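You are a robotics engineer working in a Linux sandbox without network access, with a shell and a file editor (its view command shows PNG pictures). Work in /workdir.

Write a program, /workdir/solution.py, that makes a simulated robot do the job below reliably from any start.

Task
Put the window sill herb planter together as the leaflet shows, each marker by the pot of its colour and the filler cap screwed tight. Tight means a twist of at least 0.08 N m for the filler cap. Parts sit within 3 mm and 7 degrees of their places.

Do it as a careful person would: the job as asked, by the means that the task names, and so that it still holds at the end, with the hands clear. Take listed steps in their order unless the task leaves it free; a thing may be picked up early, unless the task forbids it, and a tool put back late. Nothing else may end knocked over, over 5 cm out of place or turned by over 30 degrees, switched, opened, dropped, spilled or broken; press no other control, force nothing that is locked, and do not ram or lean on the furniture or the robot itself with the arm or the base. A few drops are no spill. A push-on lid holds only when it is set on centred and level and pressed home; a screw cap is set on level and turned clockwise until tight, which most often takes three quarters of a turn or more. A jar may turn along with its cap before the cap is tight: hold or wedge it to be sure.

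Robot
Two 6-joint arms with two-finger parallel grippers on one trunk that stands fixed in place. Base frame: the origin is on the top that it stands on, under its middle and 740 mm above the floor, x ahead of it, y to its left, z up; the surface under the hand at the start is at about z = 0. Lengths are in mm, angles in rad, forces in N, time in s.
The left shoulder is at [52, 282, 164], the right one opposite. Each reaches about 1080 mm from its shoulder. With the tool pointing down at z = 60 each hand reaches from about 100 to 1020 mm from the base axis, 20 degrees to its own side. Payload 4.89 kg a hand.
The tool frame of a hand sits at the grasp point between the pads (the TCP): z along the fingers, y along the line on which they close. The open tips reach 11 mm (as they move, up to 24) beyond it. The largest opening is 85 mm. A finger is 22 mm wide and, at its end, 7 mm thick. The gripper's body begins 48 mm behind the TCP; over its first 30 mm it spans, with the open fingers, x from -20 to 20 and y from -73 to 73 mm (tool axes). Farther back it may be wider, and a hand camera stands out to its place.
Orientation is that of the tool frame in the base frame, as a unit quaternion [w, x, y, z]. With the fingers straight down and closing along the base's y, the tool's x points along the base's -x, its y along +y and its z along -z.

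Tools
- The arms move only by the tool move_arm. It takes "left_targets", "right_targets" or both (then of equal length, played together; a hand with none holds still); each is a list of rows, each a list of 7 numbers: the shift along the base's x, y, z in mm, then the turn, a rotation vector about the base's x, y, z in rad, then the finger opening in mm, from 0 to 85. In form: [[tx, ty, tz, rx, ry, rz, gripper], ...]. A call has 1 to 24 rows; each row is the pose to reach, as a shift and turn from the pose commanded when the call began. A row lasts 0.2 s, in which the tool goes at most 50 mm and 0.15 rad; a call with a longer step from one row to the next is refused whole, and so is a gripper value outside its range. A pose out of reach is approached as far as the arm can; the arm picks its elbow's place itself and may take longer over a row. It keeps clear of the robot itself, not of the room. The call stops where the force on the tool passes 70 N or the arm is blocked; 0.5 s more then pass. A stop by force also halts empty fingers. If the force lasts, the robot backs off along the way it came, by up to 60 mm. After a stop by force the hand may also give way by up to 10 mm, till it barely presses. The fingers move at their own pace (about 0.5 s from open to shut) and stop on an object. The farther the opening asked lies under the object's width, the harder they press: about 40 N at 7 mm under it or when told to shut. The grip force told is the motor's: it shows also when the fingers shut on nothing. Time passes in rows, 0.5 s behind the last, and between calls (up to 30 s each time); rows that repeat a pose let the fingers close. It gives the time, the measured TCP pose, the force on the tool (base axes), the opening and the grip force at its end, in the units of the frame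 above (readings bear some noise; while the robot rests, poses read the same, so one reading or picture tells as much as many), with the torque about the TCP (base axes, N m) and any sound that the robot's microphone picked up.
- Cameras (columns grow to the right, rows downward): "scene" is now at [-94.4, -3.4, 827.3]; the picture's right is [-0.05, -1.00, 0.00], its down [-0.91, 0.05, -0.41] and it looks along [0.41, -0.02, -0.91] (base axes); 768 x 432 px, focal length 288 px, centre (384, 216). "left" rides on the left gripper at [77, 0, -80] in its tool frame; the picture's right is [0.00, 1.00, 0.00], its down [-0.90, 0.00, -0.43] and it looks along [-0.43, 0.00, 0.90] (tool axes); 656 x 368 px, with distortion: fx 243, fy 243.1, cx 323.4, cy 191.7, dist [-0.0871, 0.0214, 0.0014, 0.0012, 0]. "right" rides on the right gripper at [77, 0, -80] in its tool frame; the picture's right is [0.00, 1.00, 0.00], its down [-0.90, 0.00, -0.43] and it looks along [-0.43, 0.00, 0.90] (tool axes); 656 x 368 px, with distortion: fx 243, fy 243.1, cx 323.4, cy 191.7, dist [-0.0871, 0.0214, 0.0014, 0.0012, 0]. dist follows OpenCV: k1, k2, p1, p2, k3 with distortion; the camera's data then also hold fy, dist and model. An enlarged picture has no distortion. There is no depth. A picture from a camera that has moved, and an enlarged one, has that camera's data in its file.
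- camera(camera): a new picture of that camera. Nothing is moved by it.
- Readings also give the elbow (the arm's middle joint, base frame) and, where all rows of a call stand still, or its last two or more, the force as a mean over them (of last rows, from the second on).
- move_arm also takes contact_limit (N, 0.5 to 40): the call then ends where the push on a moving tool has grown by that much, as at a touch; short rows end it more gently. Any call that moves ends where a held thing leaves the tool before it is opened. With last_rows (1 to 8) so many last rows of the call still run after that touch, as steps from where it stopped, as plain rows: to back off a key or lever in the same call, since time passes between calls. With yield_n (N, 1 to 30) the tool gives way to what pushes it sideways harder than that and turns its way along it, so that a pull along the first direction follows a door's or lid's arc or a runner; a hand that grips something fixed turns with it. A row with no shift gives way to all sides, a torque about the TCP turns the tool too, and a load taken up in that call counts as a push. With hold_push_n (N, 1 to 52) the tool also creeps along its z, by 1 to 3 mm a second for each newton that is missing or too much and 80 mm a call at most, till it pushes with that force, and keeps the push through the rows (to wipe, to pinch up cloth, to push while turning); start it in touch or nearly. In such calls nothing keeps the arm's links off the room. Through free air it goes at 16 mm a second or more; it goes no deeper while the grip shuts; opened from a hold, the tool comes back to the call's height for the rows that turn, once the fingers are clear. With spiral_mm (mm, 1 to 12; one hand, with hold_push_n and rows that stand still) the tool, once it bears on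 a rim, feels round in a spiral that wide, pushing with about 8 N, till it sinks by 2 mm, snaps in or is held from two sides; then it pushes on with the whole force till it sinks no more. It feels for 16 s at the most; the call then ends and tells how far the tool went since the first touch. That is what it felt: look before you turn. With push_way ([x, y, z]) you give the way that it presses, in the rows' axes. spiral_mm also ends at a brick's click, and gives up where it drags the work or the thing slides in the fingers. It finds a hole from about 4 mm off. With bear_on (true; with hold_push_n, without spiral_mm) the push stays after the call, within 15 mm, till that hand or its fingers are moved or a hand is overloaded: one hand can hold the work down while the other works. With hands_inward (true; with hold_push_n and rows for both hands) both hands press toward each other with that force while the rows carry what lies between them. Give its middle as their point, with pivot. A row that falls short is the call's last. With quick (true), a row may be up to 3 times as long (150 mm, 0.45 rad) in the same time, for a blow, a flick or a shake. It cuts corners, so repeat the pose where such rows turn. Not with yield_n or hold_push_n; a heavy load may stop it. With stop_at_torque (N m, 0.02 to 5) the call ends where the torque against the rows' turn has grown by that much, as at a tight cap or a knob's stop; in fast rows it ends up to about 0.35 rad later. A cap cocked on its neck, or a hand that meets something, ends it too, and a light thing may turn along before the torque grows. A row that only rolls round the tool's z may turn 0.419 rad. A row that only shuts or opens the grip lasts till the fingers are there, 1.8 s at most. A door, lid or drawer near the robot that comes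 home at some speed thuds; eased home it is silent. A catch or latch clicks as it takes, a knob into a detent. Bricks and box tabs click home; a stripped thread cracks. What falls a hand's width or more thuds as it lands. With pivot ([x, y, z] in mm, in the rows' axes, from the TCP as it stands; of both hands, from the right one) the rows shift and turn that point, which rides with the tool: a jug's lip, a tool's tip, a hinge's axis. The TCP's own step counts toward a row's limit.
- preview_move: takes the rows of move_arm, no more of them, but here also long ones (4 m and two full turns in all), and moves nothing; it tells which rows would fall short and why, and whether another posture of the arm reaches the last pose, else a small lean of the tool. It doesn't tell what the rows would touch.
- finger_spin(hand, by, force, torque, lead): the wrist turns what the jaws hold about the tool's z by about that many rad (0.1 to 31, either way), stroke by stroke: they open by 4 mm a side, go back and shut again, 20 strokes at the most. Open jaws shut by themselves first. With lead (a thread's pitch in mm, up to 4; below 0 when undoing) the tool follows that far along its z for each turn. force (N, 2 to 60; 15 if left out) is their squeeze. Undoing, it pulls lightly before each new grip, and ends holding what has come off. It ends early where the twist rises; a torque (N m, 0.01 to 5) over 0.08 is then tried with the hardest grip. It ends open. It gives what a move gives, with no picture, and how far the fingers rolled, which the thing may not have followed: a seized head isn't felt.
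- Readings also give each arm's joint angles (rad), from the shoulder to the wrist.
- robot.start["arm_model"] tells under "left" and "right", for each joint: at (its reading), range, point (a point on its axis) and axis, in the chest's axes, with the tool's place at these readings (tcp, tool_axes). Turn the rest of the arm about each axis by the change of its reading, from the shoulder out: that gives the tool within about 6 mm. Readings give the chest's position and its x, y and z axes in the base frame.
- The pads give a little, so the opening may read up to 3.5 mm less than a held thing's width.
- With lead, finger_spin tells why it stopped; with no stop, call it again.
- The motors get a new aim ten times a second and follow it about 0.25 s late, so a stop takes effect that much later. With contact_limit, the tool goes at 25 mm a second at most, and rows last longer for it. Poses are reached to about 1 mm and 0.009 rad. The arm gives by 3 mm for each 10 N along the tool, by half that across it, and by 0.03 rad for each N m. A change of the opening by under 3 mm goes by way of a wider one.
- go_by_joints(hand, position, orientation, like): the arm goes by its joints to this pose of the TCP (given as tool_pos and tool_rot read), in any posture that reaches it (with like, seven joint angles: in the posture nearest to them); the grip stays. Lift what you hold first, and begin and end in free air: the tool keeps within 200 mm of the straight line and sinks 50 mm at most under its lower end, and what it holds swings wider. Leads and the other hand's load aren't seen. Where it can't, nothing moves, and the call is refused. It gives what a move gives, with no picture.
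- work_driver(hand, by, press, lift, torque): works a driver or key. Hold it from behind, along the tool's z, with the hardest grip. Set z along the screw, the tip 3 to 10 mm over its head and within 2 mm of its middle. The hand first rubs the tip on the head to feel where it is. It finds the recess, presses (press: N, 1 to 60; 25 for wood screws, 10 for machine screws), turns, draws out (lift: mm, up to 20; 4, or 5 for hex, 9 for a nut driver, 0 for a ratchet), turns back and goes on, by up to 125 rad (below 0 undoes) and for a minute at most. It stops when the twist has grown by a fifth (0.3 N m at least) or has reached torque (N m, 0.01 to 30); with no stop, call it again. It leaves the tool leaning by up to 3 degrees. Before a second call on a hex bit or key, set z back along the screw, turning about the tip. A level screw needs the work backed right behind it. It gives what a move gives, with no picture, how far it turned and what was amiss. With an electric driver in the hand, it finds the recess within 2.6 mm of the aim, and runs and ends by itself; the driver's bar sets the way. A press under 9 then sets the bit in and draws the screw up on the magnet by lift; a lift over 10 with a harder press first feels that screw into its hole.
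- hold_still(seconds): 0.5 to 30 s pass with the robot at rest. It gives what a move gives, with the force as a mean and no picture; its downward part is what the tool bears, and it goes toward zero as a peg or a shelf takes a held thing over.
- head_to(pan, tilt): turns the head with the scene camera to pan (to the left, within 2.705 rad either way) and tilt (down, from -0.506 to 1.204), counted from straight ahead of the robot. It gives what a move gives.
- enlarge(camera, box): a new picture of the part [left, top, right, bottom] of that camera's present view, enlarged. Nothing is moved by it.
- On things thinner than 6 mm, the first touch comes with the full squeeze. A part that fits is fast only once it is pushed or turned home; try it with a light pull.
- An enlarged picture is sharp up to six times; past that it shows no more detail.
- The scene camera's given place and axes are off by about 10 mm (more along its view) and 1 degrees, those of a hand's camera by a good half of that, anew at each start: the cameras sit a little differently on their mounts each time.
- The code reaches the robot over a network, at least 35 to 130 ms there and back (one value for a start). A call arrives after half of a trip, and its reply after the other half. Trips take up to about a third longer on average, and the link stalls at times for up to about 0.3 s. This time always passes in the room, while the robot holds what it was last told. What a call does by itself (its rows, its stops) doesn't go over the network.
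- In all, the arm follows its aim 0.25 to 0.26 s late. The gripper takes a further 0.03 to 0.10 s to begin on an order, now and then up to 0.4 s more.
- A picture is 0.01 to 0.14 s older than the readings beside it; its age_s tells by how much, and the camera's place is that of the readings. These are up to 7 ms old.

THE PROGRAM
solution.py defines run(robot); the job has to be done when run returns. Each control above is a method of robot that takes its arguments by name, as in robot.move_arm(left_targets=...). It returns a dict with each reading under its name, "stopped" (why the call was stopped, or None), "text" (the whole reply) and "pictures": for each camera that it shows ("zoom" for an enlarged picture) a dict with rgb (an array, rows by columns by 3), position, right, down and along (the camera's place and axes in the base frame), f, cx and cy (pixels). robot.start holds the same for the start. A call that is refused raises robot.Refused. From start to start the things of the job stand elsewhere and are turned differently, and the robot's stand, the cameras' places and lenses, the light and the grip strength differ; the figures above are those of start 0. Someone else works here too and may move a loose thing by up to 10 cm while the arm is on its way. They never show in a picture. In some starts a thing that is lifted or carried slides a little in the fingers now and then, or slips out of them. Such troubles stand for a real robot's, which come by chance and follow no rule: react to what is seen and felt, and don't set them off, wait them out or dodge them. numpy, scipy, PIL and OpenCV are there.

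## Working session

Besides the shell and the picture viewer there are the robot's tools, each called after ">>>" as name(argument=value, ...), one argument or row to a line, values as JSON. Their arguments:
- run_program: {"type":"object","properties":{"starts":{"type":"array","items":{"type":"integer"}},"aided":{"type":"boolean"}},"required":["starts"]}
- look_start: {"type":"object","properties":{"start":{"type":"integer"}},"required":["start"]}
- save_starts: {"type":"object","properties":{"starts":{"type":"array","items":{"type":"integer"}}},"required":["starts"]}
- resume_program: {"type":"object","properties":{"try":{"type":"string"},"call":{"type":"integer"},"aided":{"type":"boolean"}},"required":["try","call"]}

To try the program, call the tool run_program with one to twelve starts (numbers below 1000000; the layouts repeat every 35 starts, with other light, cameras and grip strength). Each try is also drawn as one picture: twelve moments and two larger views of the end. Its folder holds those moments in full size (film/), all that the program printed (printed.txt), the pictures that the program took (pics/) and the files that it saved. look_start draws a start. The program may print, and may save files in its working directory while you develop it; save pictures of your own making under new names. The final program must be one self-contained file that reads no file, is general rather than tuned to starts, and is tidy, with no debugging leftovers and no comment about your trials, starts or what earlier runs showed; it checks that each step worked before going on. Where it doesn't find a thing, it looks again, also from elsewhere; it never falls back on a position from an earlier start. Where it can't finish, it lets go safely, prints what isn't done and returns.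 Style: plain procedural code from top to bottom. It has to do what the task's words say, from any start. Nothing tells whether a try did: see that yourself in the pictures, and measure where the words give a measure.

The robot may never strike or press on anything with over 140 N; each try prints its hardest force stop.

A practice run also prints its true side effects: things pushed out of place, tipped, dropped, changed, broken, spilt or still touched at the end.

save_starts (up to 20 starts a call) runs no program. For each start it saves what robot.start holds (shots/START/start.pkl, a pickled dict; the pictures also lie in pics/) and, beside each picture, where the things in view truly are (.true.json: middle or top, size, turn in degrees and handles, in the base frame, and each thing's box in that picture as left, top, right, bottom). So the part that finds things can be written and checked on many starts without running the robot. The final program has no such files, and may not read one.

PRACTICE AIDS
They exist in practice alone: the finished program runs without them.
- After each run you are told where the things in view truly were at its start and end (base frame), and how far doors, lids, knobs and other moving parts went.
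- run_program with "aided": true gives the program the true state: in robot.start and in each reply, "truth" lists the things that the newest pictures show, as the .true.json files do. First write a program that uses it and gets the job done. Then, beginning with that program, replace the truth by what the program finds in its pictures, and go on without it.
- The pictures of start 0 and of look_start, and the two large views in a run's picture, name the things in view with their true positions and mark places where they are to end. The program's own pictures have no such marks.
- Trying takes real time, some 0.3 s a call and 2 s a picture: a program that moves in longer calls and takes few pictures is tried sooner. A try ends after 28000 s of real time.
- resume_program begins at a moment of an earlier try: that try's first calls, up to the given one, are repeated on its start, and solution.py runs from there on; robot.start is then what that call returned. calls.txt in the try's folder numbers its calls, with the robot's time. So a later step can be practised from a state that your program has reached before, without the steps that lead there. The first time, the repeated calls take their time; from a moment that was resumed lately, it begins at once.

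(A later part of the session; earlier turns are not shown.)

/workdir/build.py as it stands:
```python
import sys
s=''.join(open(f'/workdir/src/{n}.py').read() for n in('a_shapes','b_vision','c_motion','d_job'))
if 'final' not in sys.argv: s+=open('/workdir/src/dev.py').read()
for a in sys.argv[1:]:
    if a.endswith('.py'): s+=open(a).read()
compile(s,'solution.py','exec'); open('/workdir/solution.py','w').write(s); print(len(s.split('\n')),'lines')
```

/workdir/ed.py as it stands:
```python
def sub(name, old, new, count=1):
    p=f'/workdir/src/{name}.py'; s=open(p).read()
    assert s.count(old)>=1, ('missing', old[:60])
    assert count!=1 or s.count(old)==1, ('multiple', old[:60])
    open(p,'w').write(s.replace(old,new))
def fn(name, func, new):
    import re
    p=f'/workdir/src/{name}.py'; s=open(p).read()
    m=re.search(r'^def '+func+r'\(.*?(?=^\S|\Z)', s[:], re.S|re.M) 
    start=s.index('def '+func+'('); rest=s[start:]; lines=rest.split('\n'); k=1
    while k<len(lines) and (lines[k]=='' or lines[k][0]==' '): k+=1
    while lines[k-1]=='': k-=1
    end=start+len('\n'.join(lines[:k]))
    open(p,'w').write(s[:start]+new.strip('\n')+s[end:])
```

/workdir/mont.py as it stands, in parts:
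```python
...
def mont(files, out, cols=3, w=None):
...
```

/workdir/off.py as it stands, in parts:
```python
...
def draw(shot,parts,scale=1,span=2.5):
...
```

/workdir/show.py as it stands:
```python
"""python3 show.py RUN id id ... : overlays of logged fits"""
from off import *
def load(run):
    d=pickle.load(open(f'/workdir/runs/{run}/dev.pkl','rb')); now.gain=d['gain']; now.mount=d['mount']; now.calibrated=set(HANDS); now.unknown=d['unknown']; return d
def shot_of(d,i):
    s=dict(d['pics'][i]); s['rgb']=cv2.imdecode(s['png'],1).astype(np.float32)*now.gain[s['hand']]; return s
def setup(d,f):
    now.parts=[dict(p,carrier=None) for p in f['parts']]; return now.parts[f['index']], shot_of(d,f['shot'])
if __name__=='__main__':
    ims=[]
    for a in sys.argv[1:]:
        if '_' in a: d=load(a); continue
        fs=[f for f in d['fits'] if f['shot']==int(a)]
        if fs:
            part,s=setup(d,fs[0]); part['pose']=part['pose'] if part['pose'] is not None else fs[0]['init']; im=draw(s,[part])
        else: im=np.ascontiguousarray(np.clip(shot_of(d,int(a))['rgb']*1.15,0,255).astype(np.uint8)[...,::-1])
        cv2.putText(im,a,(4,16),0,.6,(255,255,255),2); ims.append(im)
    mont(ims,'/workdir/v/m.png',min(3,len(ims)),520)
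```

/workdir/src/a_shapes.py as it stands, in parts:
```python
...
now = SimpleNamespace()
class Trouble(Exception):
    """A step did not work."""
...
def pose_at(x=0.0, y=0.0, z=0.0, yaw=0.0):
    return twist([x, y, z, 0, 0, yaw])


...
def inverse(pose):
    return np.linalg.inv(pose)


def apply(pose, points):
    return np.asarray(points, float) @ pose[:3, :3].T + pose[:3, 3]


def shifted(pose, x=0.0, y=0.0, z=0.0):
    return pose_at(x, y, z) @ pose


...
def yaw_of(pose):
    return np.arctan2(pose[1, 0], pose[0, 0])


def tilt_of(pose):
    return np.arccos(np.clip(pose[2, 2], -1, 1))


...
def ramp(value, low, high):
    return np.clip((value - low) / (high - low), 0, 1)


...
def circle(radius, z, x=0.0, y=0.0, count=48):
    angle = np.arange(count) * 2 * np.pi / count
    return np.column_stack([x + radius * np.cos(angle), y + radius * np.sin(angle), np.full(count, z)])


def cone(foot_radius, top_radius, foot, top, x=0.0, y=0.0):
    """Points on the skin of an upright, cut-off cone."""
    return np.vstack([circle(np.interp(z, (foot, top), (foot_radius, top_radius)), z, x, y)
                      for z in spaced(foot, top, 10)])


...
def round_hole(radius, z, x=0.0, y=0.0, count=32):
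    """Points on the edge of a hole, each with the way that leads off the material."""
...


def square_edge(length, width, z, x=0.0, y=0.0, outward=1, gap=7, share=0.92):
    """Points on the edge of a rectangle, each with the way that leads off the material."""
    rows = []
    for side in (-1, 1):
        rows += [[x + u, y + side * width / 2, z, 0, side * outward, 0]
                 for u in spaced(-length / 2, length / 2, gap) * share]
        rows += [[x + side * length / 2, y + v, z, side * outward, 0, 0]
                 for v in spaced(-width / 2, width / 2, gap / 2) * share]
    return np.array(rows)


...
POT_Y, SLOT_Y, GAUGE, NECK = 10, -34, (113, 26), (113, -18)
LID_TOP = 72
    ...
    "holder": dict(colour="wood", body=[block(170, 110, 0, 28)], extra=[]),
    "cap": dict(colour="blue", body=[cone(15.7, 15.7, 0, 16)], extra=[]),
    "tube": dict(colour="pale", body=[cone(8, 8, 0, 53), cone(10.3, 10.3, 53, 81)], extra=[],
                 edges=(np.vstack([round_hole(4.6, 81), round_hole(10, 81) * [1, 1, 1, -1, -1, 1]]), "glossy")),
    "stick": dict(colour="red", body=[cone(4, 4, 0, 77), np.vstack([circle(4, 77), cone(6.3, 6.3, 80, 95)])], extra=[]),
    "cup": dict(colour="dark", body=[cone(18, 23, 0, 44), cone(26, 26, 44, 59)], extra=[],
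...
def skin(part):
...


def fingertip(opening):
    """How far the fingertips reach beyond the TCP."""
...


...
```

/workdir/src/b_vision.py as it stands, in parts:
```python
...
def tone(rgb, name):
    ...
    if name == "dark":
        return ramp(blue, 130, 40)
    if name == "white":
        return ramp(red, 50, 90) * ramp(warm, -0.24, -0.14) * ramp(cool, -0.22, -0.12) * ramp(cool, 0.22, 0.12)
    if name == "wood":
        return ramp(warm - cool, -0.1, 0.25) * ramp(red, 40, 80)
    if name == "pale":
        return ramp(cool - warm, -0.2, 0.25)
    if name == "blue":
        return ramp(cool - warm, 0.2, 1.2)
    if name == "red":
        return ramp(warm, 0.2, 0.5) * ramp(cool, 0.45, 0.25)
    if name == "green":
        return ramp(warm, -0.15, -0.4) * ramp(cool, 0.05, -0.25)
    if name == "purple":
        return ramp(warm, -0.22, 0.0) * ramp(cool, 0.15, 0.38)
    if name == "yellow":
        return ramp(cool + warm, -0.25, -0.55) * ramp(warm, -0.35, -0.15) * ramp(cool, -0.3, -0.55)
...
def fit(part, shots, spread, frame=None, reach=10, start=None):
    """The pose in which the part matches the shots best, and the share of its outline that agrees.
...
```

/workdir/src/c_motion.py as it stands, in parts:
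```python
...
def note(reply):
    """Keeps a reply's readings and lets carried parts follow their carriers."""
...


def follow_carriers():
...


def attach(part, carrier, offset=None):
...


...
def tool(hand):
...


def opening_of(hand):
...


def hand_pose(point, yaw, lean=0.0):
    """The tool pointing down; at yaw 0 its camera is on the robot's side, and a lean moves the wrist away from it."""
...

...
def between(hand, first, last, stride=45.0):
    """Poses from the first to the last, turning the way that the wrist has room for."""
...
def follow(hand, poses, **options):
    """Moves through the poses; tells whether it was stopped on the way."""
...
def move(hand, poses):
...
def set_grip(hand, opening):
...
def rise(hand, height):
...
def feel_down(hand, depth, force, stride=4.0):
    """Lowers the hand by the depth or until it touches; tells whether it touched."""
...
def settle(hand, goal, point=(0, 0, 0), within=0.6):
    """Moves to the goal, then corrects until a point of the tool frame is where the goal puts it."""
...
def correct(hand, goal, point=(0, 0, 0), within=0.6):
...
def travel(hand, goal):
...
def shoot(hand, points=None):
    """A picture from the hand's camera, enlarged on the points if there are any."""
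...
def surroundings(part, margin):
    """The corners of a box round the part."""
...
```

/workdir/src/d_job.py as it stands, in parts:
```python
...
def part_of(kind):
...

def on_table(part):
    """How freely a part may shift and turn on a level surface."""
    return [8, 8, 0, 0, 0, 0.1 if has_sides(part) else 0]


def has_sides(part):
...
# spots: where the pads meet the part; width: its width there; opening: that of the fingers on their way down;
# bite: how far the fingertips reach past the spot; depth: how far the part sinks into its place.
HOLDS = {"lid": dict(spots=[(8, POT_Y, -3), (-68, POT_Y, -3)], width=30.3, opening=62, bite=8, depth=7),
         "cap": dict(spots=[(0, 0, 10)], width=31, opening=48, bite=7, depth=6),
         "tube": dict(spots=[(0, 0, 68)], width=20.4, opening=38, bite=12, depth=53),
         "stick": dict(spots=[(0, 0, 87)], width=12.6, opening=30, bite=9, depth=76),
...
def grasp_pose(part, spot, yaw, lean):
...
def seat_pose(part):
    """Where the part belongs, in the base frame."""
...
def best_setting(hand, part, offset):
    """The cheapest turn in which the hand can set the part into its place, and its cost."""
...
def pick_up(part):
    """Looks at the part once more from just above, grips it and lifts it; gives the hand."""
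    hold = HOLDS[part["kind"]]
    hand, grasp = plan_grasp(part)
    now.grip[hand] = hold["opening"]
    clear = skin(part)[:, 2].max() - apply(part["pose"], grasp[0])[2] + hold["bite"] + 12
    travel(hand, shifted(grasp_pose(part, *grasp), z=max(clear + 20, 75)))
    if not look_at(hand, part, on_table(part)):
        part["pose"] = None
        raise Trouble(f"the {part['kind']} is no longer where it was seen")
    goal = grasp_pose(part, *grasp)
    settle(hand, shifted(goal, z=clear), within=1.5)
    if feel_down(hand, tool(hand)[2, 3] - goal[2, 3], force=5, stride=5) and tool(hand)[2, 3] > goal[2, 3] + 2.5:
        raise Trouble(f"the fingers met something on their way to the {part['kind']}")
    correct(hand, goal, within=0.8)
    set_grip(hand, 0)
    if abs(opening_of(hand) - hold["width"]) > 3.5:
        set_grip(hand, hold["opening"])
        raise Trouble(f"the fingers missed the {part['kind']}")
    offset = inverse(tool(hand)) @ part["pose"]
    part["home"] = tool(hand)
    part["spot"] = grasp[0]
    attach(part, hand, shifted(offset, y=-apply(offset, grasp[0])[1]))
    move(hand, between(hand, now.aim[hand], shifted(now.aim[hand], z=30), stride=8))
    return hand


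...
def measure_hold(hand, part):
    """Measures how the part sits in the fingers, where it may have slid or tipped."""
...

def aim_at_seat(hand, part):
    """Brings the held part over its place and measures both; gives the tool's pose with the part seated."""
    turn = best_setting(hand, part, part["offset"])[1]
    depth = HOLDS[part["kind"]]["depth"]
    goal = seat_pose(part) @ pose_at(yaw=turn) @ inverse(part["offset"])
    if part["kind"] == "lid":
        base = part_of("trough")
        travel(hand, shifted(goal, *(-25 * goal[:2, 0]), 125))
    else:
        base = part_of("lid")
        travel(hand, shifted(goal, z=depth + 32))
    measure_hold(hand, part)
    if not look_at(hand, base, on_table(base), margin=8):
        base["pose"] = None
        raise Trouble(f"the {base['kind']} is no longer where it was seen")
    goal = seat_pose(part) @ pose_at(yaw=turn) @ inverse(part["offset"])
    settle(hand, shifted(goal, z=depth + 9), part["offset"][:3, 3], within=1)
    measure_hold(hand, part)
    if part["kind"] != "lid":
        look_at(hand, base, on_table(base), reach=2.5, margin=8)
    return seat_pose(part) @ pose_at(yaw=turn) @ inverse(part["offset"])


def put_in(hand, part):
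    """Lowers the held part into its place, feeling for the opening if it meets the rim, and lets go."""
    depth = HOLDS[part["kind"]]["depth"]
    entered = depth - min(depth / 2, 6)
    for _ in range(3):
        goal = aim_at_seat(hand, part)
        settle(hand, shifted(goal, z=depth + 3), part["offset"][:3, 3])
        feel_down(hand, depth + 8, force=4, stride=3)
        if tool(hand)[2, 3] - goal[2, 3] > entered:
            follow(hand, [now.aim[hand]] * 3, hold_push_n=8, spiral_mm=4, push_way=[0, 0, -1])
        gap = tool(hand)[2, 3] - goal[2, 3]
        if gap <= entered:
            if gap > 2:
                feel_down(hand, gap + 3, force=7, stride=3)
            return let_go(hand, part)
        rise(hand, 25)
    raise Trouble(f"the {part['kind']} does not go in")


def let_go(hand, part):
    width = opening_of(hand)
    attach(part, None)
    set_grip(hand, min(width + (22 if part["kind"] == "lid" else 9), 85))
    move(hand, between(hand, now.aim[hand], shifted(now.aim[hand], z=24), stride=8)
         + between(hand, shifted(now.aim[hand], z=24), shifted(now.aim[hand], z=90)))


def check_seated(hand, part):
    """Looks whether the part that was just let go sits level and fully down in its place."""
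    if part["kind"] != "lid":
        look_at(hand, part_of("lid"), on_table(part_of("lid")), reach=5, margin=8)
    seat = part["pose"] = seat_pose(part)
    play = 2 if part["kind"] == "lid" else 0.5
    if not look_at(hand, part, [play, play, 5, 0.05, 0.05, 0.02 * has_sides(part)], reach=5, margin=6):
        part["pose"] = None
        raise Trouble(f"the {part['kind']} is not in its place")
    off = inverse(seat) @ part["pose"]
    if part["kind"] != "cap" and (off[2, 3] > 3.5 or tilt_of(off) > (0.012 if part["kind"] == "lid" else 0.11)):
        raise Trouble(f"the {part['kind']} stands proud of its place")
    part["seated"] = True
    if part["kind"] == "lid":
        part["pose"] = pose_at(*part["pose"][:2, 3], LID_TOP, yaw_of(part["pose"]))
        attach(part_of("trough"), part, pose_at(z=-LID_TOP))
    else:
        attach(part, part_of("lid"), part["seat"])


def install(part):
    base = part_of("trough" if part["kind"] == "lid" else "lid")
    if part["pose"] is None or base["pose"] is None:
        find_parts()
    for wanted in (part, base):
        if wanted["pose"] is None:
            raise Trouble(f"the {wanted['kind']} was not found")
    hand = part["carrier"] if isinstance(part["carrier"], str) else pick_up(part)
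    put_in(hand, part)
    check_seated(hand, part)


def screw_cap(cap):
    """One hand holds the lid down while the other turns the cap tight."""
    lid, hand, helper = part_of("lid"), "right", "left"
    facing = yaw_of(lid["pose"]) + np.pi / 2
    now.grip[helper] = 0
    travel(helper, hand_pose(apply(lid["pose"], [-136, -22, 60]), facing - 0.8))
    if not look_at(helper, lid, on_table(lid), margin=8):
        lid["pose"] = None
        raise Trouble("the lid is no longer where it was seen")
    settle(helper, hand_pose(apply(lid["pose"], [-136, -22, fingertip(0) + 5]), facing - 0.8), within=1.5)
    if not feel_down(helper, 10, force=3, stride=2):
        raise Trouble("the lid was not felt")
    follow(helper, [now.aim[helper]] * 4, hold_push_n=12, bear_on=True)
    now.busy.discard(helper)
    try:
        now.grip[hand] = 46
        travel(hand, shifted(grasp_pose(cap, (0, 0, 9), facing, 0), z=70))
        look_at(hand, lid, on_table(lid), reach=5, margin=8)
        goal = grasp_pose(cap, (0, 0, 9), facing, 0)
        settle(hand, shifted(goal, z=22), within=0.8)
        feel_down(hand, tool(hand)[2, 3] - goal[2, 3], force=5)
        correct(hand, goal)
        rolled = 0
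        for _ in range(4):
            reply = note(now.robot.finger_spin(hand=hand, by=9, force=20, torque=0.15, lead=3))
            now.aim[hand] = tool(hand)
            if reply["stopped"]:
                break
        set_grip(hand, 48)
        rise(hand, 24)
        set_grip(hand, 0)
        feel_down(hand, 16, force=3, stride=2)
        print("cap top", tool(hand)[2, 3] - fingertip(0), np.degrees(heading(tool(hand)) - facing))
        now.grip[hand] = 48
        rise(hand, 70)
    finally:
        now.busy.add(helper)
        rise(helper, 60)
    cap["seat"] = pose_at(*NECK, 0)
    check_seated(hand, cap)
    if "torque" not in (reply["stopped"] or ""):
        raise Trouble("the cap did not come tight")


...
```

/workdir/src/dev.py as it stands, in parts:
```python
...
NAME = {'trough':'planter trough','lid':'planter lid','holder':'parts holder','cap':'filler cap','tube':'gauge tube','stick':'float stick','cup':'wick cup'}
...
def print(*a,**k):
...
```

View /workdir/v/m.png

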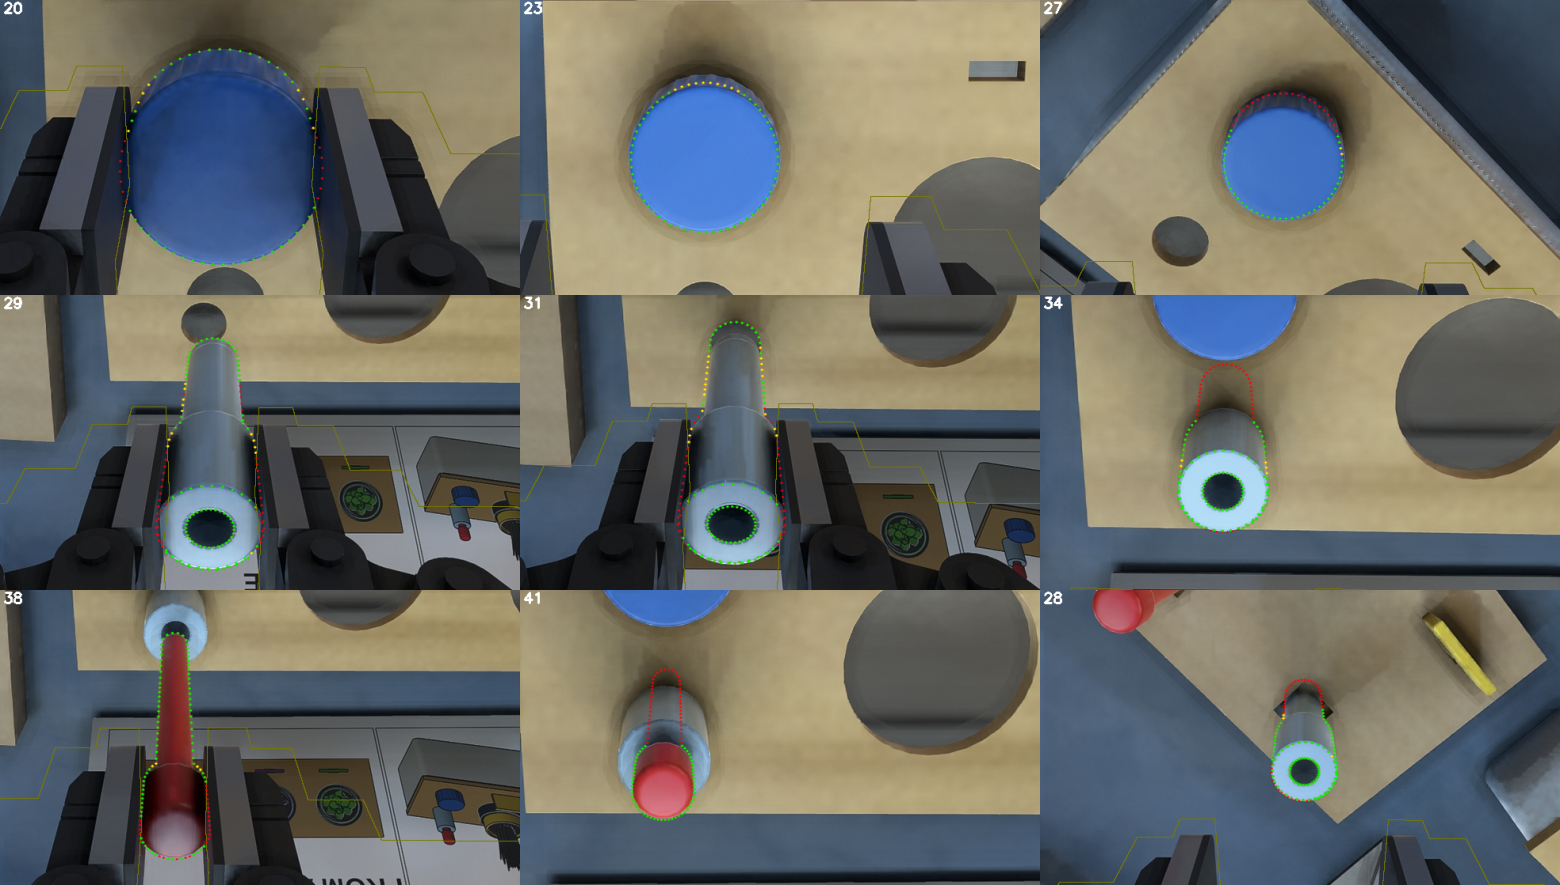

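```bash
cd /workdir && cat > e1.py <<'EOF'
from ed import *
sub('a_shapes','''    "cap": dict(colour="blue", body=[cone(15.7, 15.7, 0, 16)], extra=[]),
    "tube": dict(colour="pale", body=[cone(8, 8, 0, 53), cone(10.3, 10.3, 53, 81)], extra=[],
                 edges=(np.vstack([round_hole(4.6, 81), round_hole(10, 81) * [1, 1, 1, -1, -1, 1]]), "glossy")),
    "stick": dict(colour="red", body=[cone(4, 4, 0, 77), np.vstack([circle(4, 77), cone(6.3, 6.3, 80, 95)])], extra=[]),''',
'''    "cap": dict(colour="bluish", body=[cone(15.8, 15.8, 0, 16)], extra=[], edges=(round_top(15.6, 16), "glossy")),
    "tube": dict(colour="pale", body=[np.vstack([circle(6.6, 0), cone(7.7, 7.7, 4, 53)]), cone(10.4, 10.4, 53, 81)],
                 extra=[], edges=(np.vstack([round_hole(4.6, 81), round_top(10.2, 81)]), "glossy")),
    "stick": dict(colour="red", body=[cone(3.9, 3.9, 0, 77), np.vstack([circle(4, 77), cone(6.2, 6.2, 80, 95)])], extra=[]),''')
sub('a_shapes','''def square_edge(''','''def round_top(radius, z):
    return round_hole(radius, z) * [1, 1, 1, -1, -1, 1]


def square_edge(''')
sub('b_vision','''    if name == "blue":
''','''    if name == "bluish":
        return ramp(cool - warm, -0.3, 1.2)
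    if name == "blue":
''')
EOF
python3 e1.py && cat > t15.py <<'EOF'
from show import *
d=load('015_start0'); ims=[]
for i in (17,18,20,23,27,28,29,34,35,36,41):
    f=[f for f in d['fits'] if f['shot']==i][0]; part,s=setup(d,f); part['pose']=f['init']
    if f['tag']=='hold':
        piv=pose_at(*apply(part['pose'],f['spot']),0); pose,q=fit(part,[s],[0.4, 0.3, 5, 0.01, 0.08,0],piv,reach=3.5)
    elif i in(17,28,35): pose,q=fit(part,[s],[8,8,0,0,0,0])
    else:
        depth={'cap':6,'tube':53,'stick':76}[part['kind']]
        pose,q=fit(part,[s],[.4,.4,5,.015,.015,0],part['pose']@pose_at(z=depth),reach=5)
    part['pose']=pose
    t=[t for t in f['truth'] if t['name']==NAME[part['kind']]][0]
    pts=skin(part); c=(pts.min(0)+pts.max(0))/2
    print(i,part['kind'],round(q,2),'moved',pose[:3,3]-f['init'][:3,3],'err',c-t['centre'],'tilt',np.degrees(tilt_of(pose)).round(1),t['tilt'],t['size'] if 'size' in t else '')
    ims.append(draw(s,[part]))
mont(ims[:9],'v/m.png',3,520)
EOF
python3 t15.py
```

```text
17 cap 0.91 moved [-0.63 -0.   -0.  ] err [ 0.35 -0.12 -0.  ] tilt 0.0 0 [32.0, 30.0, 16.0]
18 cap 0.86 moved [-0.18  0.13  0.1 ] err [0.36 0.17 0.2 ] tilt 1.0 0 [32.0, 30.0, 16.0]
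20 cap 0.85 moved [-0.36  0.16 -0.07] err [ 0.59  0.28 -0.8 ] tilt 1.6 0 [32.0, 30.0, 16.0]
23 cap 0.95 moved [-0.11  0.15  0.16] err [-0.01  0.46  0.16] tilt 0.3 0 [32.0, 30.0, 16.0]
27 cap 0.96 moved [-0.01  0.02 -0.02] err [ 0.12 -0.09 -0.02] tilt 0.4 0 [32.0, 30.0, 16.0]
28 tube 0.82 moved [0.41 0.33 0.  ] err [ 0.69  0.24 -0.5 ] tilt 0.0 0 [21.0, 20.0, 81.0]
29 tube 0.84 moved [-0.58  0.28  0.84] err [ 0.37 -0.06  0.27] tilt 0.8 1 [21.0, 20.0, 81.0]
34 tube 0.91 moved [0.78 0.69 0.1 ] err [ 0.51  0.41 -0.37] tilt 1.1 0 [21.0, 20.0, 81.0]
35 stick 0.98 moved [-0.29  0.61 -0.  ] err [-0.    0.54 -0.5 ] tilt 0.0 0 [13.0, 13.0, 95.0]
36 stick 0.9 moved [1.08 0.07 0.05] err [-0.49  0.07 -0.04] tilt 0.6 0 [13.0, 13.0, 95.0]
41 stick 1.0 moved [ 1.05  0.09 -0.75] err [ 0.73  0.59 -1.24] tilt 0.9 0 [13.0, 13.0, 95.0]
```

View /workdir/v/m.png

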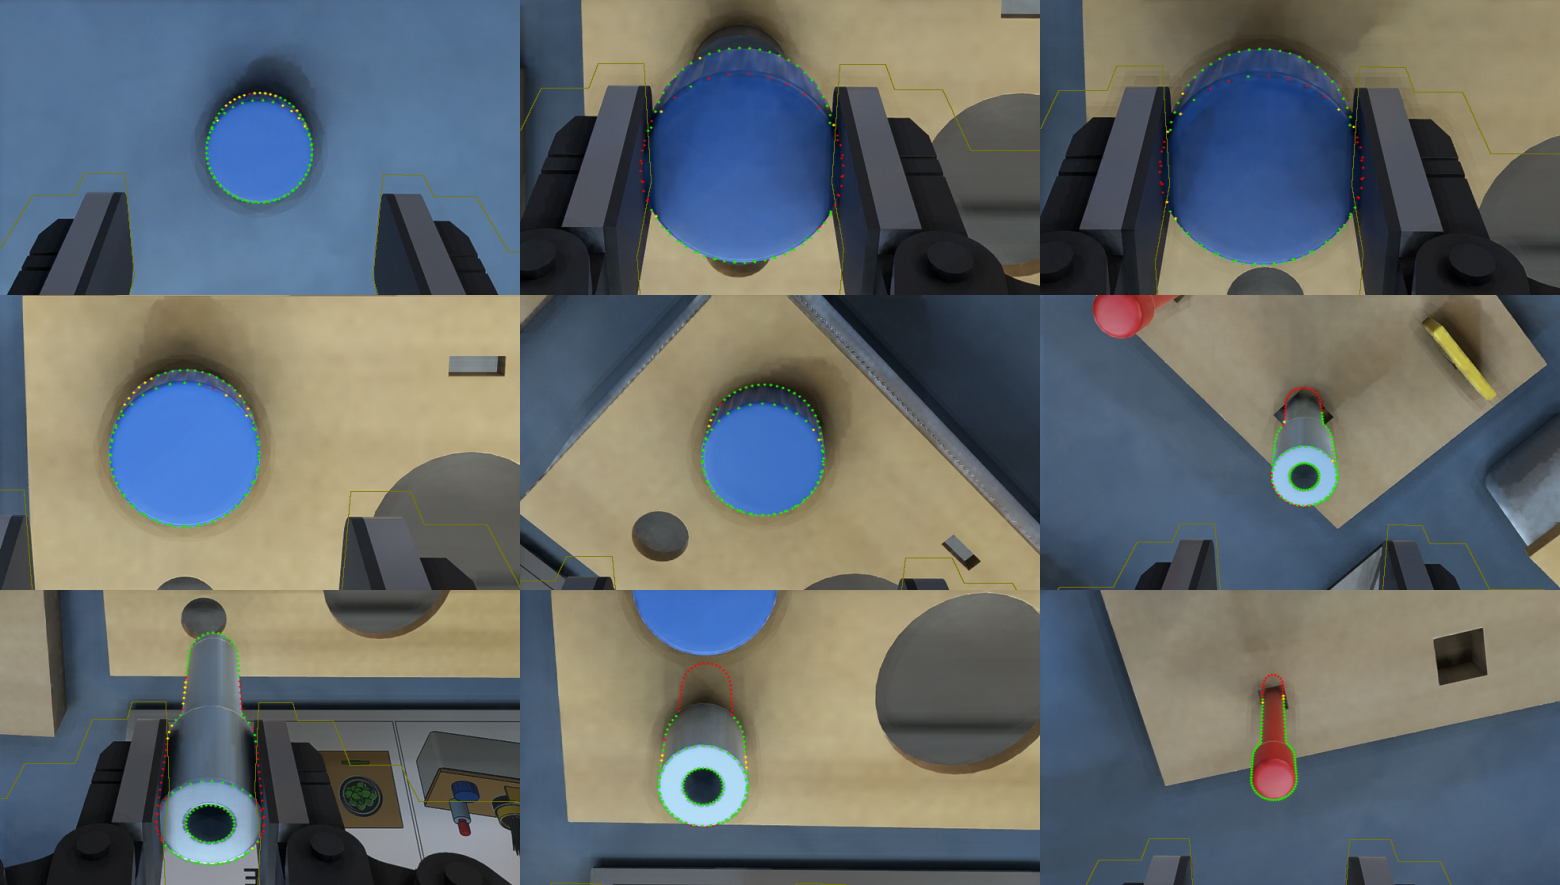

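```bash
cd /workdir && cat > e2.py <<'EOF'
from ed import *
fn('d_job','aim_at_seat','''
def aim_at_seat(hand, part):
    """Brings the held part over its place and measures both; gives the tool's pose with the part seated."""
    hold, base = HOLDS[part["kind"]], base_of(part)
    turn = best_setting(hand, part, part["offset"])[1]
    goal = seat_pose(part) @ pose_at(yaw=turn) @ inverse(part["offset"])
    travel(hand, shifted(goal, *seat_pose(part)[:3, :3] @ hold.get("hover", (0, 0, hold["depth"] + 32))))
    measure_hold(hand, part)
    expect(hand, base)
    return seat_pose(part) @ pose_at(yaw=turn) @ inverse(part["offset"])
''')
fn('d_job','put_in','''
def put_in(hand, part):
    """Lowers the held part into its place, feeling for the opening if it meets the rim, and lets go."""
    depth = HOLDS[part["kind"]]["depth"]
    entered = depth - min(depth / 2, 6)
    for _ in range(3):
        goal = aim_at_seat(hand, part)
        settle(hand, shifted(goal, z=depth + 25), part["offset"][:3, 3], within=1)
        if not feel_down(hand, 22, force=4):
            correct(hand, shifted(goal, z=depth + 3), part["offset"][:3, 3])
            feel_down(hand, depth + 8, force=4)
        if entered < tool(hand)[2, 3] - goal[2, 3] < depth + 4:
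            follow(hand, [now.aim[hand]] * 3, hold_push_n=8, spiral_mm=4, push_way=[0, 0, -1])
        gap = tool(hand)[2, 3] - goal[2, 3]
        if gap <= entered:
            if gap > 2:
                feel_down(hand, gap + 3, force=7)
            return let_go(hand, part)
        rise(hand, 25)
    raise Trouble(f"the {part['kind']} does not go in")
''')
fn('d_job','let_go','''
def let_go(hand, part):
    width = opening_of(hand)
    attach(part, None)
    set_grip(hand, min(width + (22 if part["kind"] == "lid" else 9), 85))
    move(hand, between(hand, now.aim[hand], shifted(now.aim[hand], z=24), stride=8)
         + between(hand, shifted(now.aim[hand], z=24), shifted(now.aim[hand], z=70)))
''')
fn('d_job','check_seated','''
def check_seated(hand, part):
    """Looks from the side whether the part sits level and fully down in its place."""
    kind, lid = part["kind"], part_of("lid")
    part["pose"] = seat_pose(part)
    facing = yaw_of(part["pose"]) + np.pi / 2
    now.grip[hand] = 85
    travel(hand, shifted(hand_pose([*part["pose"][:2, 3], 205], facing) @ pose_at(x=45), z=-20 * (kind != "lid")))
    if kind != "lid":
        expect(hand, lid)
    seat = part["pose"] = seat_pose(part)
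    spread = [2, 2, 5, 0.05, 0.05, 0.02] if kind == "lid" else [0.4, 0.4, 5, 0.015, 0.015, 0.02 * has_sides(part)]
    if not look_at(hand, part, spread, seat @ pose_at(z=HOLDS[kind]["depth"]), reach=5):
        part["pose"] = None
        raise Trouble(f"the {kind} is not in its place")
    off = inverse(seat) @ part["pose"]
    if off[2, 3] > 2.5 or tilt_of(off) > (0.012 if kind == "lid" else 0.1):
        raise Trouble(f"the {kind} stands proud of its place")
    part["seated"] = True
    if kind == "lid":
        part["pose"] = pose_at(*part["pose"][:2, 3], LID_TOP, yaw_of(part["pose"]))
        attach(part_of("trough"), part, pose_at(z=-LID_TOP))
    else:
        attach(part, lid, part["seat"])
''')
fn('d_job','look_at','''
def look_at(hand, part, spread, frame=None, reach=10):
    """Measures the part closely; tells whether it was there."""
    shot = shoot(hand, surroundings(part, reach + 2))
    pose, quality = fit(part, [shot], spread, frame, reach)
    if frame is None:
        pose, quality = fit(part, [shot], spread, reach=2.5, start=pose)
    if quality < 0.45:
        return False
    part["pose"] = pose
    if part["carrier"] is not None:
        part["offset"] = inverse(part["carrier"]["pose"]) @ pose
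    follow_carriers()
    return True


def expect(hand, part):
    """Measures a part that should still be where it was last seen."""
    if not look_at(hand, part, on_table(part)):
        part["pose"] = None
        raise Trouble(f"the {part['kind']} is no longer where it was seen")
''')
sub('d_job','''    if not look_at(hand, part, on_table(part)):
        part["pose"] = None
        raise Trouble(f"the {part['kind']} is no longer where it was seen")
    goal = grasp''','''    expect(hand, part)
    goal = grasp''')
sub('d_job','''def on_table(part):''','''def base_of(part):
    return part_of("trough" if part["kind"] == "lid" else "lid")


def on_table(part):''')
sub('d_job','''    base = part_of("trough" if part["kind"] == "lid" else "lid")
''','''    base = base_of(part)
''')
sub('d_job','''# bite: how far the fingertips reach past the spot; depth: how far the part sinks into its place.
HOLDS = {"lid": dict(spots=[(8, POT_Y, -3), (-68, POT_Y, -3)], width=30.3, opening=62, bite=8, depth=7),''',
'''# bite: how far the fingertips reach past the spot; depth: how far the part sinks into its place;
# hover: from where, counted from its place, both it and the place show well.
HOLDS = {"lid": dict(spots=[(8, POT_Y, -3), (-68, POT_Y, -3)], width=30.3, opening=62, bite=8, depth=7, hover=(0, 25, 125)),''')
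sub('d_job','bite=12, depth=53),','bite=12, depth=53, hover=(-26, -25, 85)),')
fn('d_job','screw_cap','''
def screw_cap(cap):
    """One hand holds the lid down while the other turns the cap tight."""
    lid, hand, helper = part_of("lid"), "right", "left"
    facing = yaw_of(lid["pose"]) + np.pi / 2
    now.grip[helper] = 0
    travel(helper, hand_pose(apply(lid["pose"], [-136, -22, 60]), facing - 0.8))
    expect(helper, lid)
    settle(helper, hand_pose(apply(lid["pose"], [-136, -22, fingertip(0) + 5]), facing - 0.8), within=1.5)
    if not feel_down(helper, 10, force=3, stride=2):
        raise Trouble("the lid was not felt")
    follow(helper, [now.aim[helper]] * 4, hold_push_n=12, bear_on=True)
    now.busy.discard(helper)
    try:
        now.grip[hand] = 46
        travel(hand, shifted(grasp_pose(cap, (0, 0, 9), facing, 0), z=70))
        expect(hand, lid)
        goal = grasp_pose(cap, (0, 0, 9), facing, 0)
        settle(hand, shifted(goal, z=22), within=0.8)
        feel_down(hand, tool(hand)[2, 3] - goal[2, 3], force=5)
        correct(hand, goal)
        for _ in range(4):
            reply = note(now.robot.finger_spin(hand=hand, by=9, force=20, torque=0.15, lead=3))
            now.aim[hand] = tool(hand)
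            if reply["stopped"]:
                break
        set_grip(hand, 48)
        rise(hand, 70)
    finally:
        now.busy.add(helper)
        rise(helper, 60)
    cap["seat"] = pose_at(*NECK, 0)
    check_seated(hand, cap)
    if "torque" not in (reply["stopped"] or ""):
        raise Trouble("the cap did not come tight")
''')
EOF
python3 e2.py && python3 build.py
```

```text
1258 lines
```

>>> run_program(
  starts=[0,2,3,4],
  aided=true,
)

```text
start 0: the program ran to its end; ended at 297 s after 175 calls; force stops 0; side effects: none; picture: runs/016_start0/film.png
truly, at the start (base frame, mm): planter trough middle [387.0, -38.0, 33.0], turned -89.0 degrees; planter lid middle [219.0, 8.0, 13.0], turned 86.0 degrees; wick cup middle [161.0, 225.0, 30.0], turned -105.0 degrees; basil pot middle [525.0, 325.0, 51.0], turned 157.0 degrees; basil marker middle [412.0, -309.0, 30.0], turned -92.0 degrees; wick cup middle [339.0, 291.0, 30.0], turned -142.0 degrees; sage pot middle [414.0, 193.0, 51.0], turned -56.0 degrees; sage marker middle [411.0, -364.0, 30.0], turned -92.0 degrees; wick cup middle [62.0, 230.0, 30.0], turned 79.0 degrees; chives pot middle [335.0, 189.0, 54.0], turned -5.0 degrees; chives marker middle [414.0, -254.0, 30.0], turned -92.0 degrees; gauge tube middle [473.0, -276.0, 49.0], turned -92.0 degrees; float stick middle [471.0, -346.0, 56.0], turned -92.0 degrees; filler cap middle [202.0, -221.0, 8.0], turned -102.0 degrees; leaflet middle [585.0, 21.0, 133.0], turned -88.0 degrees; parts holder middle [442.0, -310.0, 14.0], turned -92.0 degrees
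truly, at the end (base frame, mm): planter trough middle [378.0, -40.0, 33.0], turned -88.0 degrees; planter lid middle [377.0, -39.0, 72.0], turned -88.0 degrees; wick cup middle [161.0, 225.0, 30.0], turned -105.0 degrees; basil pot middle [525.0, 325.0, 51.0], turned 157.0 degrees; basil marker middle [412.0, -309.0, 30.0], turned -92.0 degrees; wick cup middle [339.0, 291.0, 30.0], turned -142.0 degrees; sage pot middle [414.0, 193.0, 51.0], turned -56.0 degrees; sage marker middle [411.0, -364.0, 30.0], turned -92.0 degrees; wick cup middle [62.0, 230.0, 30.0], turned 79.0 degrees; chives pot middle [335.0, 189.0, 54.0], turned -5.0 degrees; chives marker middle [414.0, -254.0, 30.0], turned -92.0 degrees; gauge tube middle [473.0, -276.0, 49.0], turned -92.0 degrees; float stick middle [471.0, -346.0, 56.0], turned -92.0 degrees; filler cap middle [202.0, -221.0, 8.0], turned -102.0 degrees; door panel middle [296.0, 497.0, 74.0], turned -90.0 degrees; panel holder middle [261.0, 497.0, 14.0], turned -90.0 degrees
lid: the lid is not in its place
lid: the lid is no longer where it was seen
lid: the lid is no longer where it was seen
lid: the lid is no longer where it was seen
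lid: the lid is no longer where it was seen
Not done: lid, cap, cap, tube, stick, cup, cup, cup, basil pot, sage pot, chives pot, basil marker, sage marker, chives marker

start 2: the program ran to its end; ended at 551 s after 448 calls; force stops 0; side effects: none; picture: runs/016_start2/film.png
truly, at the start (base frame, mm): planter trough middle [395.0, -20.0, 33.0], turned -67.0 degrees; planter lid middle [178.0, -47.0, 13.0], turned -87.0 degrees; wick cup middle [471.0, 287.0, 30.0], turned 101.0 degrees; basil pot middle [219.0, 281.0, 51.0], turned 67.0 degrees; basil marker middle [317.0, -297.0, 30.0], turned -79.0 degrees; wick cup middle [386.0, 444.0, 30.0], turned 152.0 degrees; sage pot middle [405.0, 202.0, 51.0], turned -145.0 degrees; sage marker middle [327.0, -351.0, 30.0], turned -79.0 degrees; wick cup middle [138.0, 173.0, 30.0], turned -19.0 degrees; chives pot middle [308.0, 288.0, 54.0], turned 160.0 degrees; chives marker middle [307.0, -243.0, 30.0], turned -79.0 degrees; gauge tube middle [370.0, -252.0, 49.0], turned -79.0 degrees; float stick middle [383.0, -321.0, 56.0], turned -79.0 degrees; filler cap middle [206.0, -267.0, 8.0], turned -166.0 degrees; leaflet middle [624.0, -32.0, 133.0], turned -89.0 degrees; door panel middle [296.0, 497.0, 74.0], turned -90.0 degrees
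truly, at the end (base frame, mm): planter trough middle [390.0, -27.0, 33.0], turned -72.0 degrees; planter lid middle [390.0, -27.0, 72.0], turned -72.0 degrees; wick cup middle [389.0, 5.0, 57.0], turned 76.0 degrees; basil pot middle [365.0, 76.0, 87.0], turned 99.0 degrees; basil marker middle [324.0, 63.0, 74.0], turned -72.0 degrees; wick cup middle [365.0, 76.0, 57.0], turned 78.0 degrees; sage pot middle [389.0, 4.0, 87.0], turned -155.0 degrees; sage marker middle [348.0, -9.0, 74.0], turned -71.0 degrees; wick cup middle [413.0, -67.0, 57.0], turned 14.0 degrees; chives pot middle [413.0, -67.0, 90.0], turned 135.0 degrees; chives marker middle [372.0, -82.0, 74.0], turned -71.0 degrees; gauge tube middle [450.0, -126.0, 60.0], turned -29.0 degrees; float stick middle [451.0, -125.0, 72.0], turned -61.0 degrees; filler cap middle [408.0, -140.0, 80.0], turned 169.0 degrees; door panel middle [296.0, 497.0, 74.0], turned -90.0 degrees; panel holder middle [261.0, 497.0, 14.0], turned -90.0 degrees
The planter is put together.

start 3: the program ran to its end; ended at 548 s after 454 calls; force stops 0; side effects: hp cup1 is still touched; picture: runs/016_start3/film.png
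truly, at the start (base frame, mm): planter trough middle [391.0, 35.0, 33.0], turned -91.0 degrees; planter lid middle [207.0, 85.0, 13.0], turned 86.0 degrees; wick cup middle [95.0, 238.0, 30.0], turned -98.0 degrees; basil pot middle [517.0, 460.0, 51.0], turned 88.0 degrees; basil marker middle [400.0, -285.0, 30.0], turned -80.0 degrees; wick cup middle [194.0, 320.0, 30.0], turned -95.0 degrees; sage pot middle [405.0, 259.0, 51.0], turned 109.0 degrees; sage marker middle [410.0, -339.0, 30.0], turned -80.0 degrees; wick cup middle [391.0, 420.0, 30.0], turned -159.0 degrees; chives pot middle [395.0, 330.0, 54.0], turned -85.0 degrees; chives marker middle [390.0, -231.0, 30.0], turned -80.0 degrees; gauge tube middle [453.0, -240.0, 49.0], turned -80.0 degrees; float stick middle [465.0, -309.0, 56.0], turned -80.0 degrees; filler cap middle [135.0, -151.0, 8.0], turned -169.0 degrees; leaflet middle [588.0, 125.0, 133.0], turned -94.0 degrees; door panel middle [296.0, 547.0, 74.0], turned -90.0 degrees
truly, at the end (base frame, mm): planter trough middle [390.0, 33.0, 33.0], turned -91.0 degrees; planter lid middle [391.0, 34.0, 72.0], turned -91.0 degrees; wick cup middle [305.0, 472.0, 252.0], turned -163.0 degrees; basil pot middle [517.0, 460.0, 51.0], turned 88.0 degrees; basil marker middle [401.0, -284.0, 30.0], turned -80.0 degrees; wick cup middle [343.0, 471.0, 320.0], turned 139.0 degrees; sage pot middle [405.0, 259.0, 51.0], turned 109.0 degrees; sage marker middle [410.0, -339.0, 30.0], turned -80.0 degrees; wick cup middle [322.0, 471.0, 283.0], turned 131.0 degrees; chives pot middle [395.0, 330.0, 54.0], turned -85.0 degrees; chives marker middle [391.0, -230.0, 30.0], turned -80.0 degrees; gauge tube middle [414.0, -79.0, 60.0], turned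 -53.0 degrees; float stick middle [413.0, -79.0, 72.0], turned -82.0 degrees; filler cap middle [370.0, -79.0, 80.0], turned 147.0 degrees; door panel middle [296.0, 547.0, 74.0], turned -90.0 degrees; name plate middle [221.0, 547.0, 33.0], turned -90.0 degrees
lid: the fingers met something on their way to the lid
lid: the lid is no longer where it was seen
cup: the cup is not in its place
cup: the cup is not in its place
cup: the cup does not go in
cup: the cup does not go in
cup: the cup does not go in
Not done: cup, cup, cup, basil pot, sage pot, chives pot, basil marker, sage marker, chives marker

start 4: the program ran to its end; ended at 635 s after 455 calls; force stops 0; side effects: none; picture: runs/016_start4/film.png
truly, at the start (base frame, mm): planter trough middle [403.0, -9.0, 33.0], turned -92.0 degrees; planter lid middle [231.0, -1.0, 13.0], turned 89.0 degrees; wick cup middle [435.0, 428.0, 30.0], turned -89.0 degrees; basil pot middle [392.0, 355.0, 51.0], turned -158.0 degrees; basil marker middle [387.0, -298.0, 30.0], turned -104.0 degrees; wick cup middle [214.0, 205.0, 30.0], turned 109.0 degrees; sage pot middle [350.0, 210.0, 51.0], turned -11.0 degrees; sage marker middle [373.0, -351.0, 30.0], turned -104.0 degrees; wick cup middle [449.0, 270.0, 30.0], turned 135.0 degrees; chives pot middle [284.0, 302.0, 54.0], turned -64.0 degrees; chives marker middle [401.0, -245.0, 30.0], turned -104.0 degrees; gauge tube middle [454.0, -279.0, 49.0], turned -104.0 degrees; float stick middle [436.0, -347.0, 56.0], turned -104.0 degrees; filler cap middle [263.0, -199.0, 8.0], turned -23.0 degrees; leaflet middle [631.0, -47.0, 133.0], turned -90.0 degrees; door panel middle [296.0, 497.0, 74.0], turned -90.0 degrees
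truly, at the end (base frame, mm): planter trough middle [404.0, -9.0, 33.0], turned -92.0 degrees; planter lid middle [403.0, -9.0, 72.0], turned -92.0 degrees; wick cup middle [415.0, 20.0, 57.0], turned 178.0 degrees; basil pot middle [417.0, 96.0, 87.0], turned -159.0 degrees; basil marker middle [373.0, 98.0, 74.0], turned -92.0 degrees; wick cup middle [417.0, 97.0, 57.0], turned 90.0 degrees; sage pot middle [415.0, 19.0, 87.0], turned -41.0 degrees; sage marker middle [370.0, 23.0, 74.0], turned -92.0 degrees; wick cup middle [411.0, -55.0, 57.0], turned 103.0 degrees; chives pot middle [411.0, -55.0, 90.0], turned -110.0 degrees; chives marker middle [368.0, -54.0, 74.0], turned -92.0 degrees; gauge tube middle [425.0, -123.0, 60.0], turned -137.0 degrees; float stick middle [424.0, -123.0, 72.0], turned -92.0 degrees; filler cap middle [382.0, -121.0, 80.0], turned -37.0 degrees; door panel middle [296.0, 497.0, 74.0], turned -90.0 degrees; name plate middle [221.0, 497.0, 33.0], turned -90.0 degrees
chives marker: the chives marker is not in its place
chives marker: the chives marker was not found
chives marker: the chives marker was not found
chives marker: the chives marker was not found
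chives marker: the chives marker was not found
Not done: chives marker
```

```bash
cd /workdir && cat runs/016_start0/dev.txt | cut -c1-250 | sed -n 13,60p
```

```text
[29 56s]  found cup err [ 1.1 -1. ] dfoot -0.0 tilt 0.0/0 true [161.0, 225.0, 30.0]
[29 56s]  found cup err [ 1.5 -1.1] dfoot -0.0 tilt 0.0/0 true [62.0, 230.0, 30.0]
[29 56s]  plan lid [219.7   7.8  13. ] right (8, 10, -3) yaw 0 lean 0
[31 67s]   look r lid OK [1.0, 1.0] moved [-0.6  0.8 -0. ] err [0.1 0.6] dfoot -0.0 dyaw 0.2 tilt 0.0/0 true [219.0, 8.0, 13.0] # 12
[33 68s]     move_arm r {'contact_limit': 5} [210.7  17.1  26.5] w 62.4 F [0.9, -0.1, 0.4] [] 
[36 74s]   gripped 30.9 40.4
[39 82s]   hold lid [0.94] w 30.9 moved [ 1.6 -0.2 -2.6] err [ 1.2 -0.7] dfoot 1.0 dyaw 0.3 tilt 4.0/4 true [414.0, -38.0, 192.0] # 13
[40 82s]   look r trough OK [1.0, 1.0] moved [ 0.3 -0.2 -0. ] err [ 0.6 -0.3] dfoot -0.0 dyaw -179.7 tilt 0.0/0 true [387.0, -38.0, 33.0] # 14
[40 82s]   goal [397.8 -46.2  86.4] yaw 1
[43 84s]     move_arm r {'contact_limit': 4} [397.6 -45.1  96.2] w 30.9 F [0.2, 1.0, -0.9] [] 
[47 89s]     move_arm r {'contact_limit': 4} [397.7 -45.9  90.4] w 30.9 F [0.6, 0.5, -1.4] [] TOUCH
[48 90s]     move_arm r {'hold_push_n': 8, 'spiral_mm': 4, 'push_way': [0, 0, -1]} [388.3 -46.9  85.3] w 30.9 F [1.0, -8.5, 7.5] ['the right tool went since the first touch: [-9.6, -1.0, -1.4]'] 
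[52 110s]   look r lid FAIL [0.32] moved [-2.5 -0.4  0.3] err [8.1 0.2] dfoot 0.2 dyaw -0.4 tilt 0.1/0 true [377.0, -39.0, 72.0] # 15
[52 110s] SAY lid: the lid is not in its place
[52 110s] INSTALL lid
[66 137s]  found lid err [ 4.9 28.1] dfoot -59.0 dyaw -0.3 tilt 0.0/0 true [377.0, -39.0, 72.0]
[66 137s]  found trough err [240.4  63.7] dfoot -0.0 dyaw -153.9 tilt 0.0/0 true [378.0, -40.0, 33.0]
[66 137s]  found holder err [ 0.4 -0.1] dfoot -0.0 dyaw 0.4 tilt 0.0/0 true [442.0, -310.0, 14.0]
[66 137s]  found cap err [ 0.8 -0.1] dfoot -0.0 tilt 0.0/0 true [202.0, -221.0, 8.0]
[66 137s]  found basil pot err [-1.2 -2.1] dfoot -0.0 tilt 0.0/0 true [525.0, 325.0, 51.0]
[66 137s]  found sage pot err [-1.1 -1.1] dfoot -0.0 tilt 0.0/0 true [414.0, 193.0, 51.0]
[66 137s]  found chives pot err [ 0.5 -0.9] dfoot -0.0 tilt 0.0/0 true [335.0, 189.0, 54.0]
[66 137s]  found cup err [ 0.4 -0.4] dfoot -0.0 tilt 0.0/0 true [339.0, 291.0, 30.0]
[66 137s]  found cup err [ 1.2 -1.1] dfoot -0.0 tilt 0.0/0 true [161.0, 225.0, 30.0]
[66 137s]  found cup err [ 1.3 -1.1] dfoot -0.0 tilt 0.0/0 true [62.0, 230.0, 30.0]
[66 137s]  plan lid [381.9 -10.9  13. ] left (-68, 10, -3) yaw 0 lean 0
[68 154s]   look l lid FAIL [0.23, 0.23] moved [-5.6  0.5 -0. ] err [-0.7 28.6] dfoot -59.0 dyaw -0.5 tilt 0.0/0 true [377.0, -39.0, 72.0] # 22
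[68 154s] SAY lid: the lid is no longer where it was seen
[68 154s] INSTALL lid
[83 185s]  found lid err [-9.7 27.6] dfoot -59.0 dyaw -0.5 tilt 0.0/0 true [377.0, -39.0, 72.0]
[83 185s]  found trough err [230.7  56.1] dfoot -0.0 dyaw 151.8 tilt 0.0/0 true [378.0, -40.0, 33.0]
[83 185s]  found holder err [ 0.6 -0. ] dfoot -0.0 dyaw 0.5 tilt 0.0/0 true [442.0, -310.0, 14.0]
[83 185s]  found cap err [-0.4 -0.1] dfoot -0.0 tilt 0.0/0 true [202.0, -221.0, 8.0]
[83 185s]  found basil pot err [-1.2 -2.2] dfoot -0.0 tilt 0.0/0 true [525.0, 325.0, 51.0]
[83 185s]  found sage pot err [ 0.7 -0.2] dfoot -0.0 tilt 0.0/0 true [414.0, 193.0, 51.0]
[83 185s]  found chives pot err [-1.5 -1. ] dfoot -0.0 tilt 0.0/0 true [335.0, 189.0, 54.0]
[83 185s]  found cup err [ 0.7 -0.4] dfoot -0.0 tilt 0.0/0 true [339.0, 291.0, 30.0]
[83 185s]  found cup err [ 1.7 -1.2] dfoot -0.0 tilt 0.0/0 true [161.0, 225.0, 30.0]
[83 185s]  found cup err [ 1.6 -1.1] dfoot -0.0 tilt 0.0/0 true [62.0, 230.0, 30.0]
[84 200s]  plan lid [367.3 -11.4  13. ] right (8, 10, -3) yaw 0 lean 0
[86 204s]   look r lid FAIL [0.07, 0.07] moved [ 6.2 -2.  -0. ] err [-3.5 25.6] dfoot -59.0 dyaw 1.2 tilt 0.0/0 true [377.0, -39.0, 72.0] # 29
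[86 204s] SAY lid: the lid is no longer where it was seen
[86 204s] INSTALL lid
[100 232s]  found lid err [ 5.1 28.4] dfoot -59.0 dyaw -0.3 tilt 0.0/0 true [377.0, -39.0, 72.0]
[100 232s]  found trough err [238.8  63.8] dfoot -0.0 dyaw -153.5 tilt 0.0/0 true [378.0, -40.0, 33.0]
[100 232s]  found holder err [ 0.6 -0. ] dfoot -0.0 dyaw 0.4 tilt 0.0/0 true [442.0, -310.0, 14.0]
[100 232s]  found cap err [-0.6 -0.9] dfoot -0.0 tilt 0.0/0 true [202.0, -221.0, 8.0]
[100 232s]  found basil pot err [ 0.6 -2. ] dfoot -0.0 tilt 0.0/0 true [525.0, 325.0, 51.0]
```

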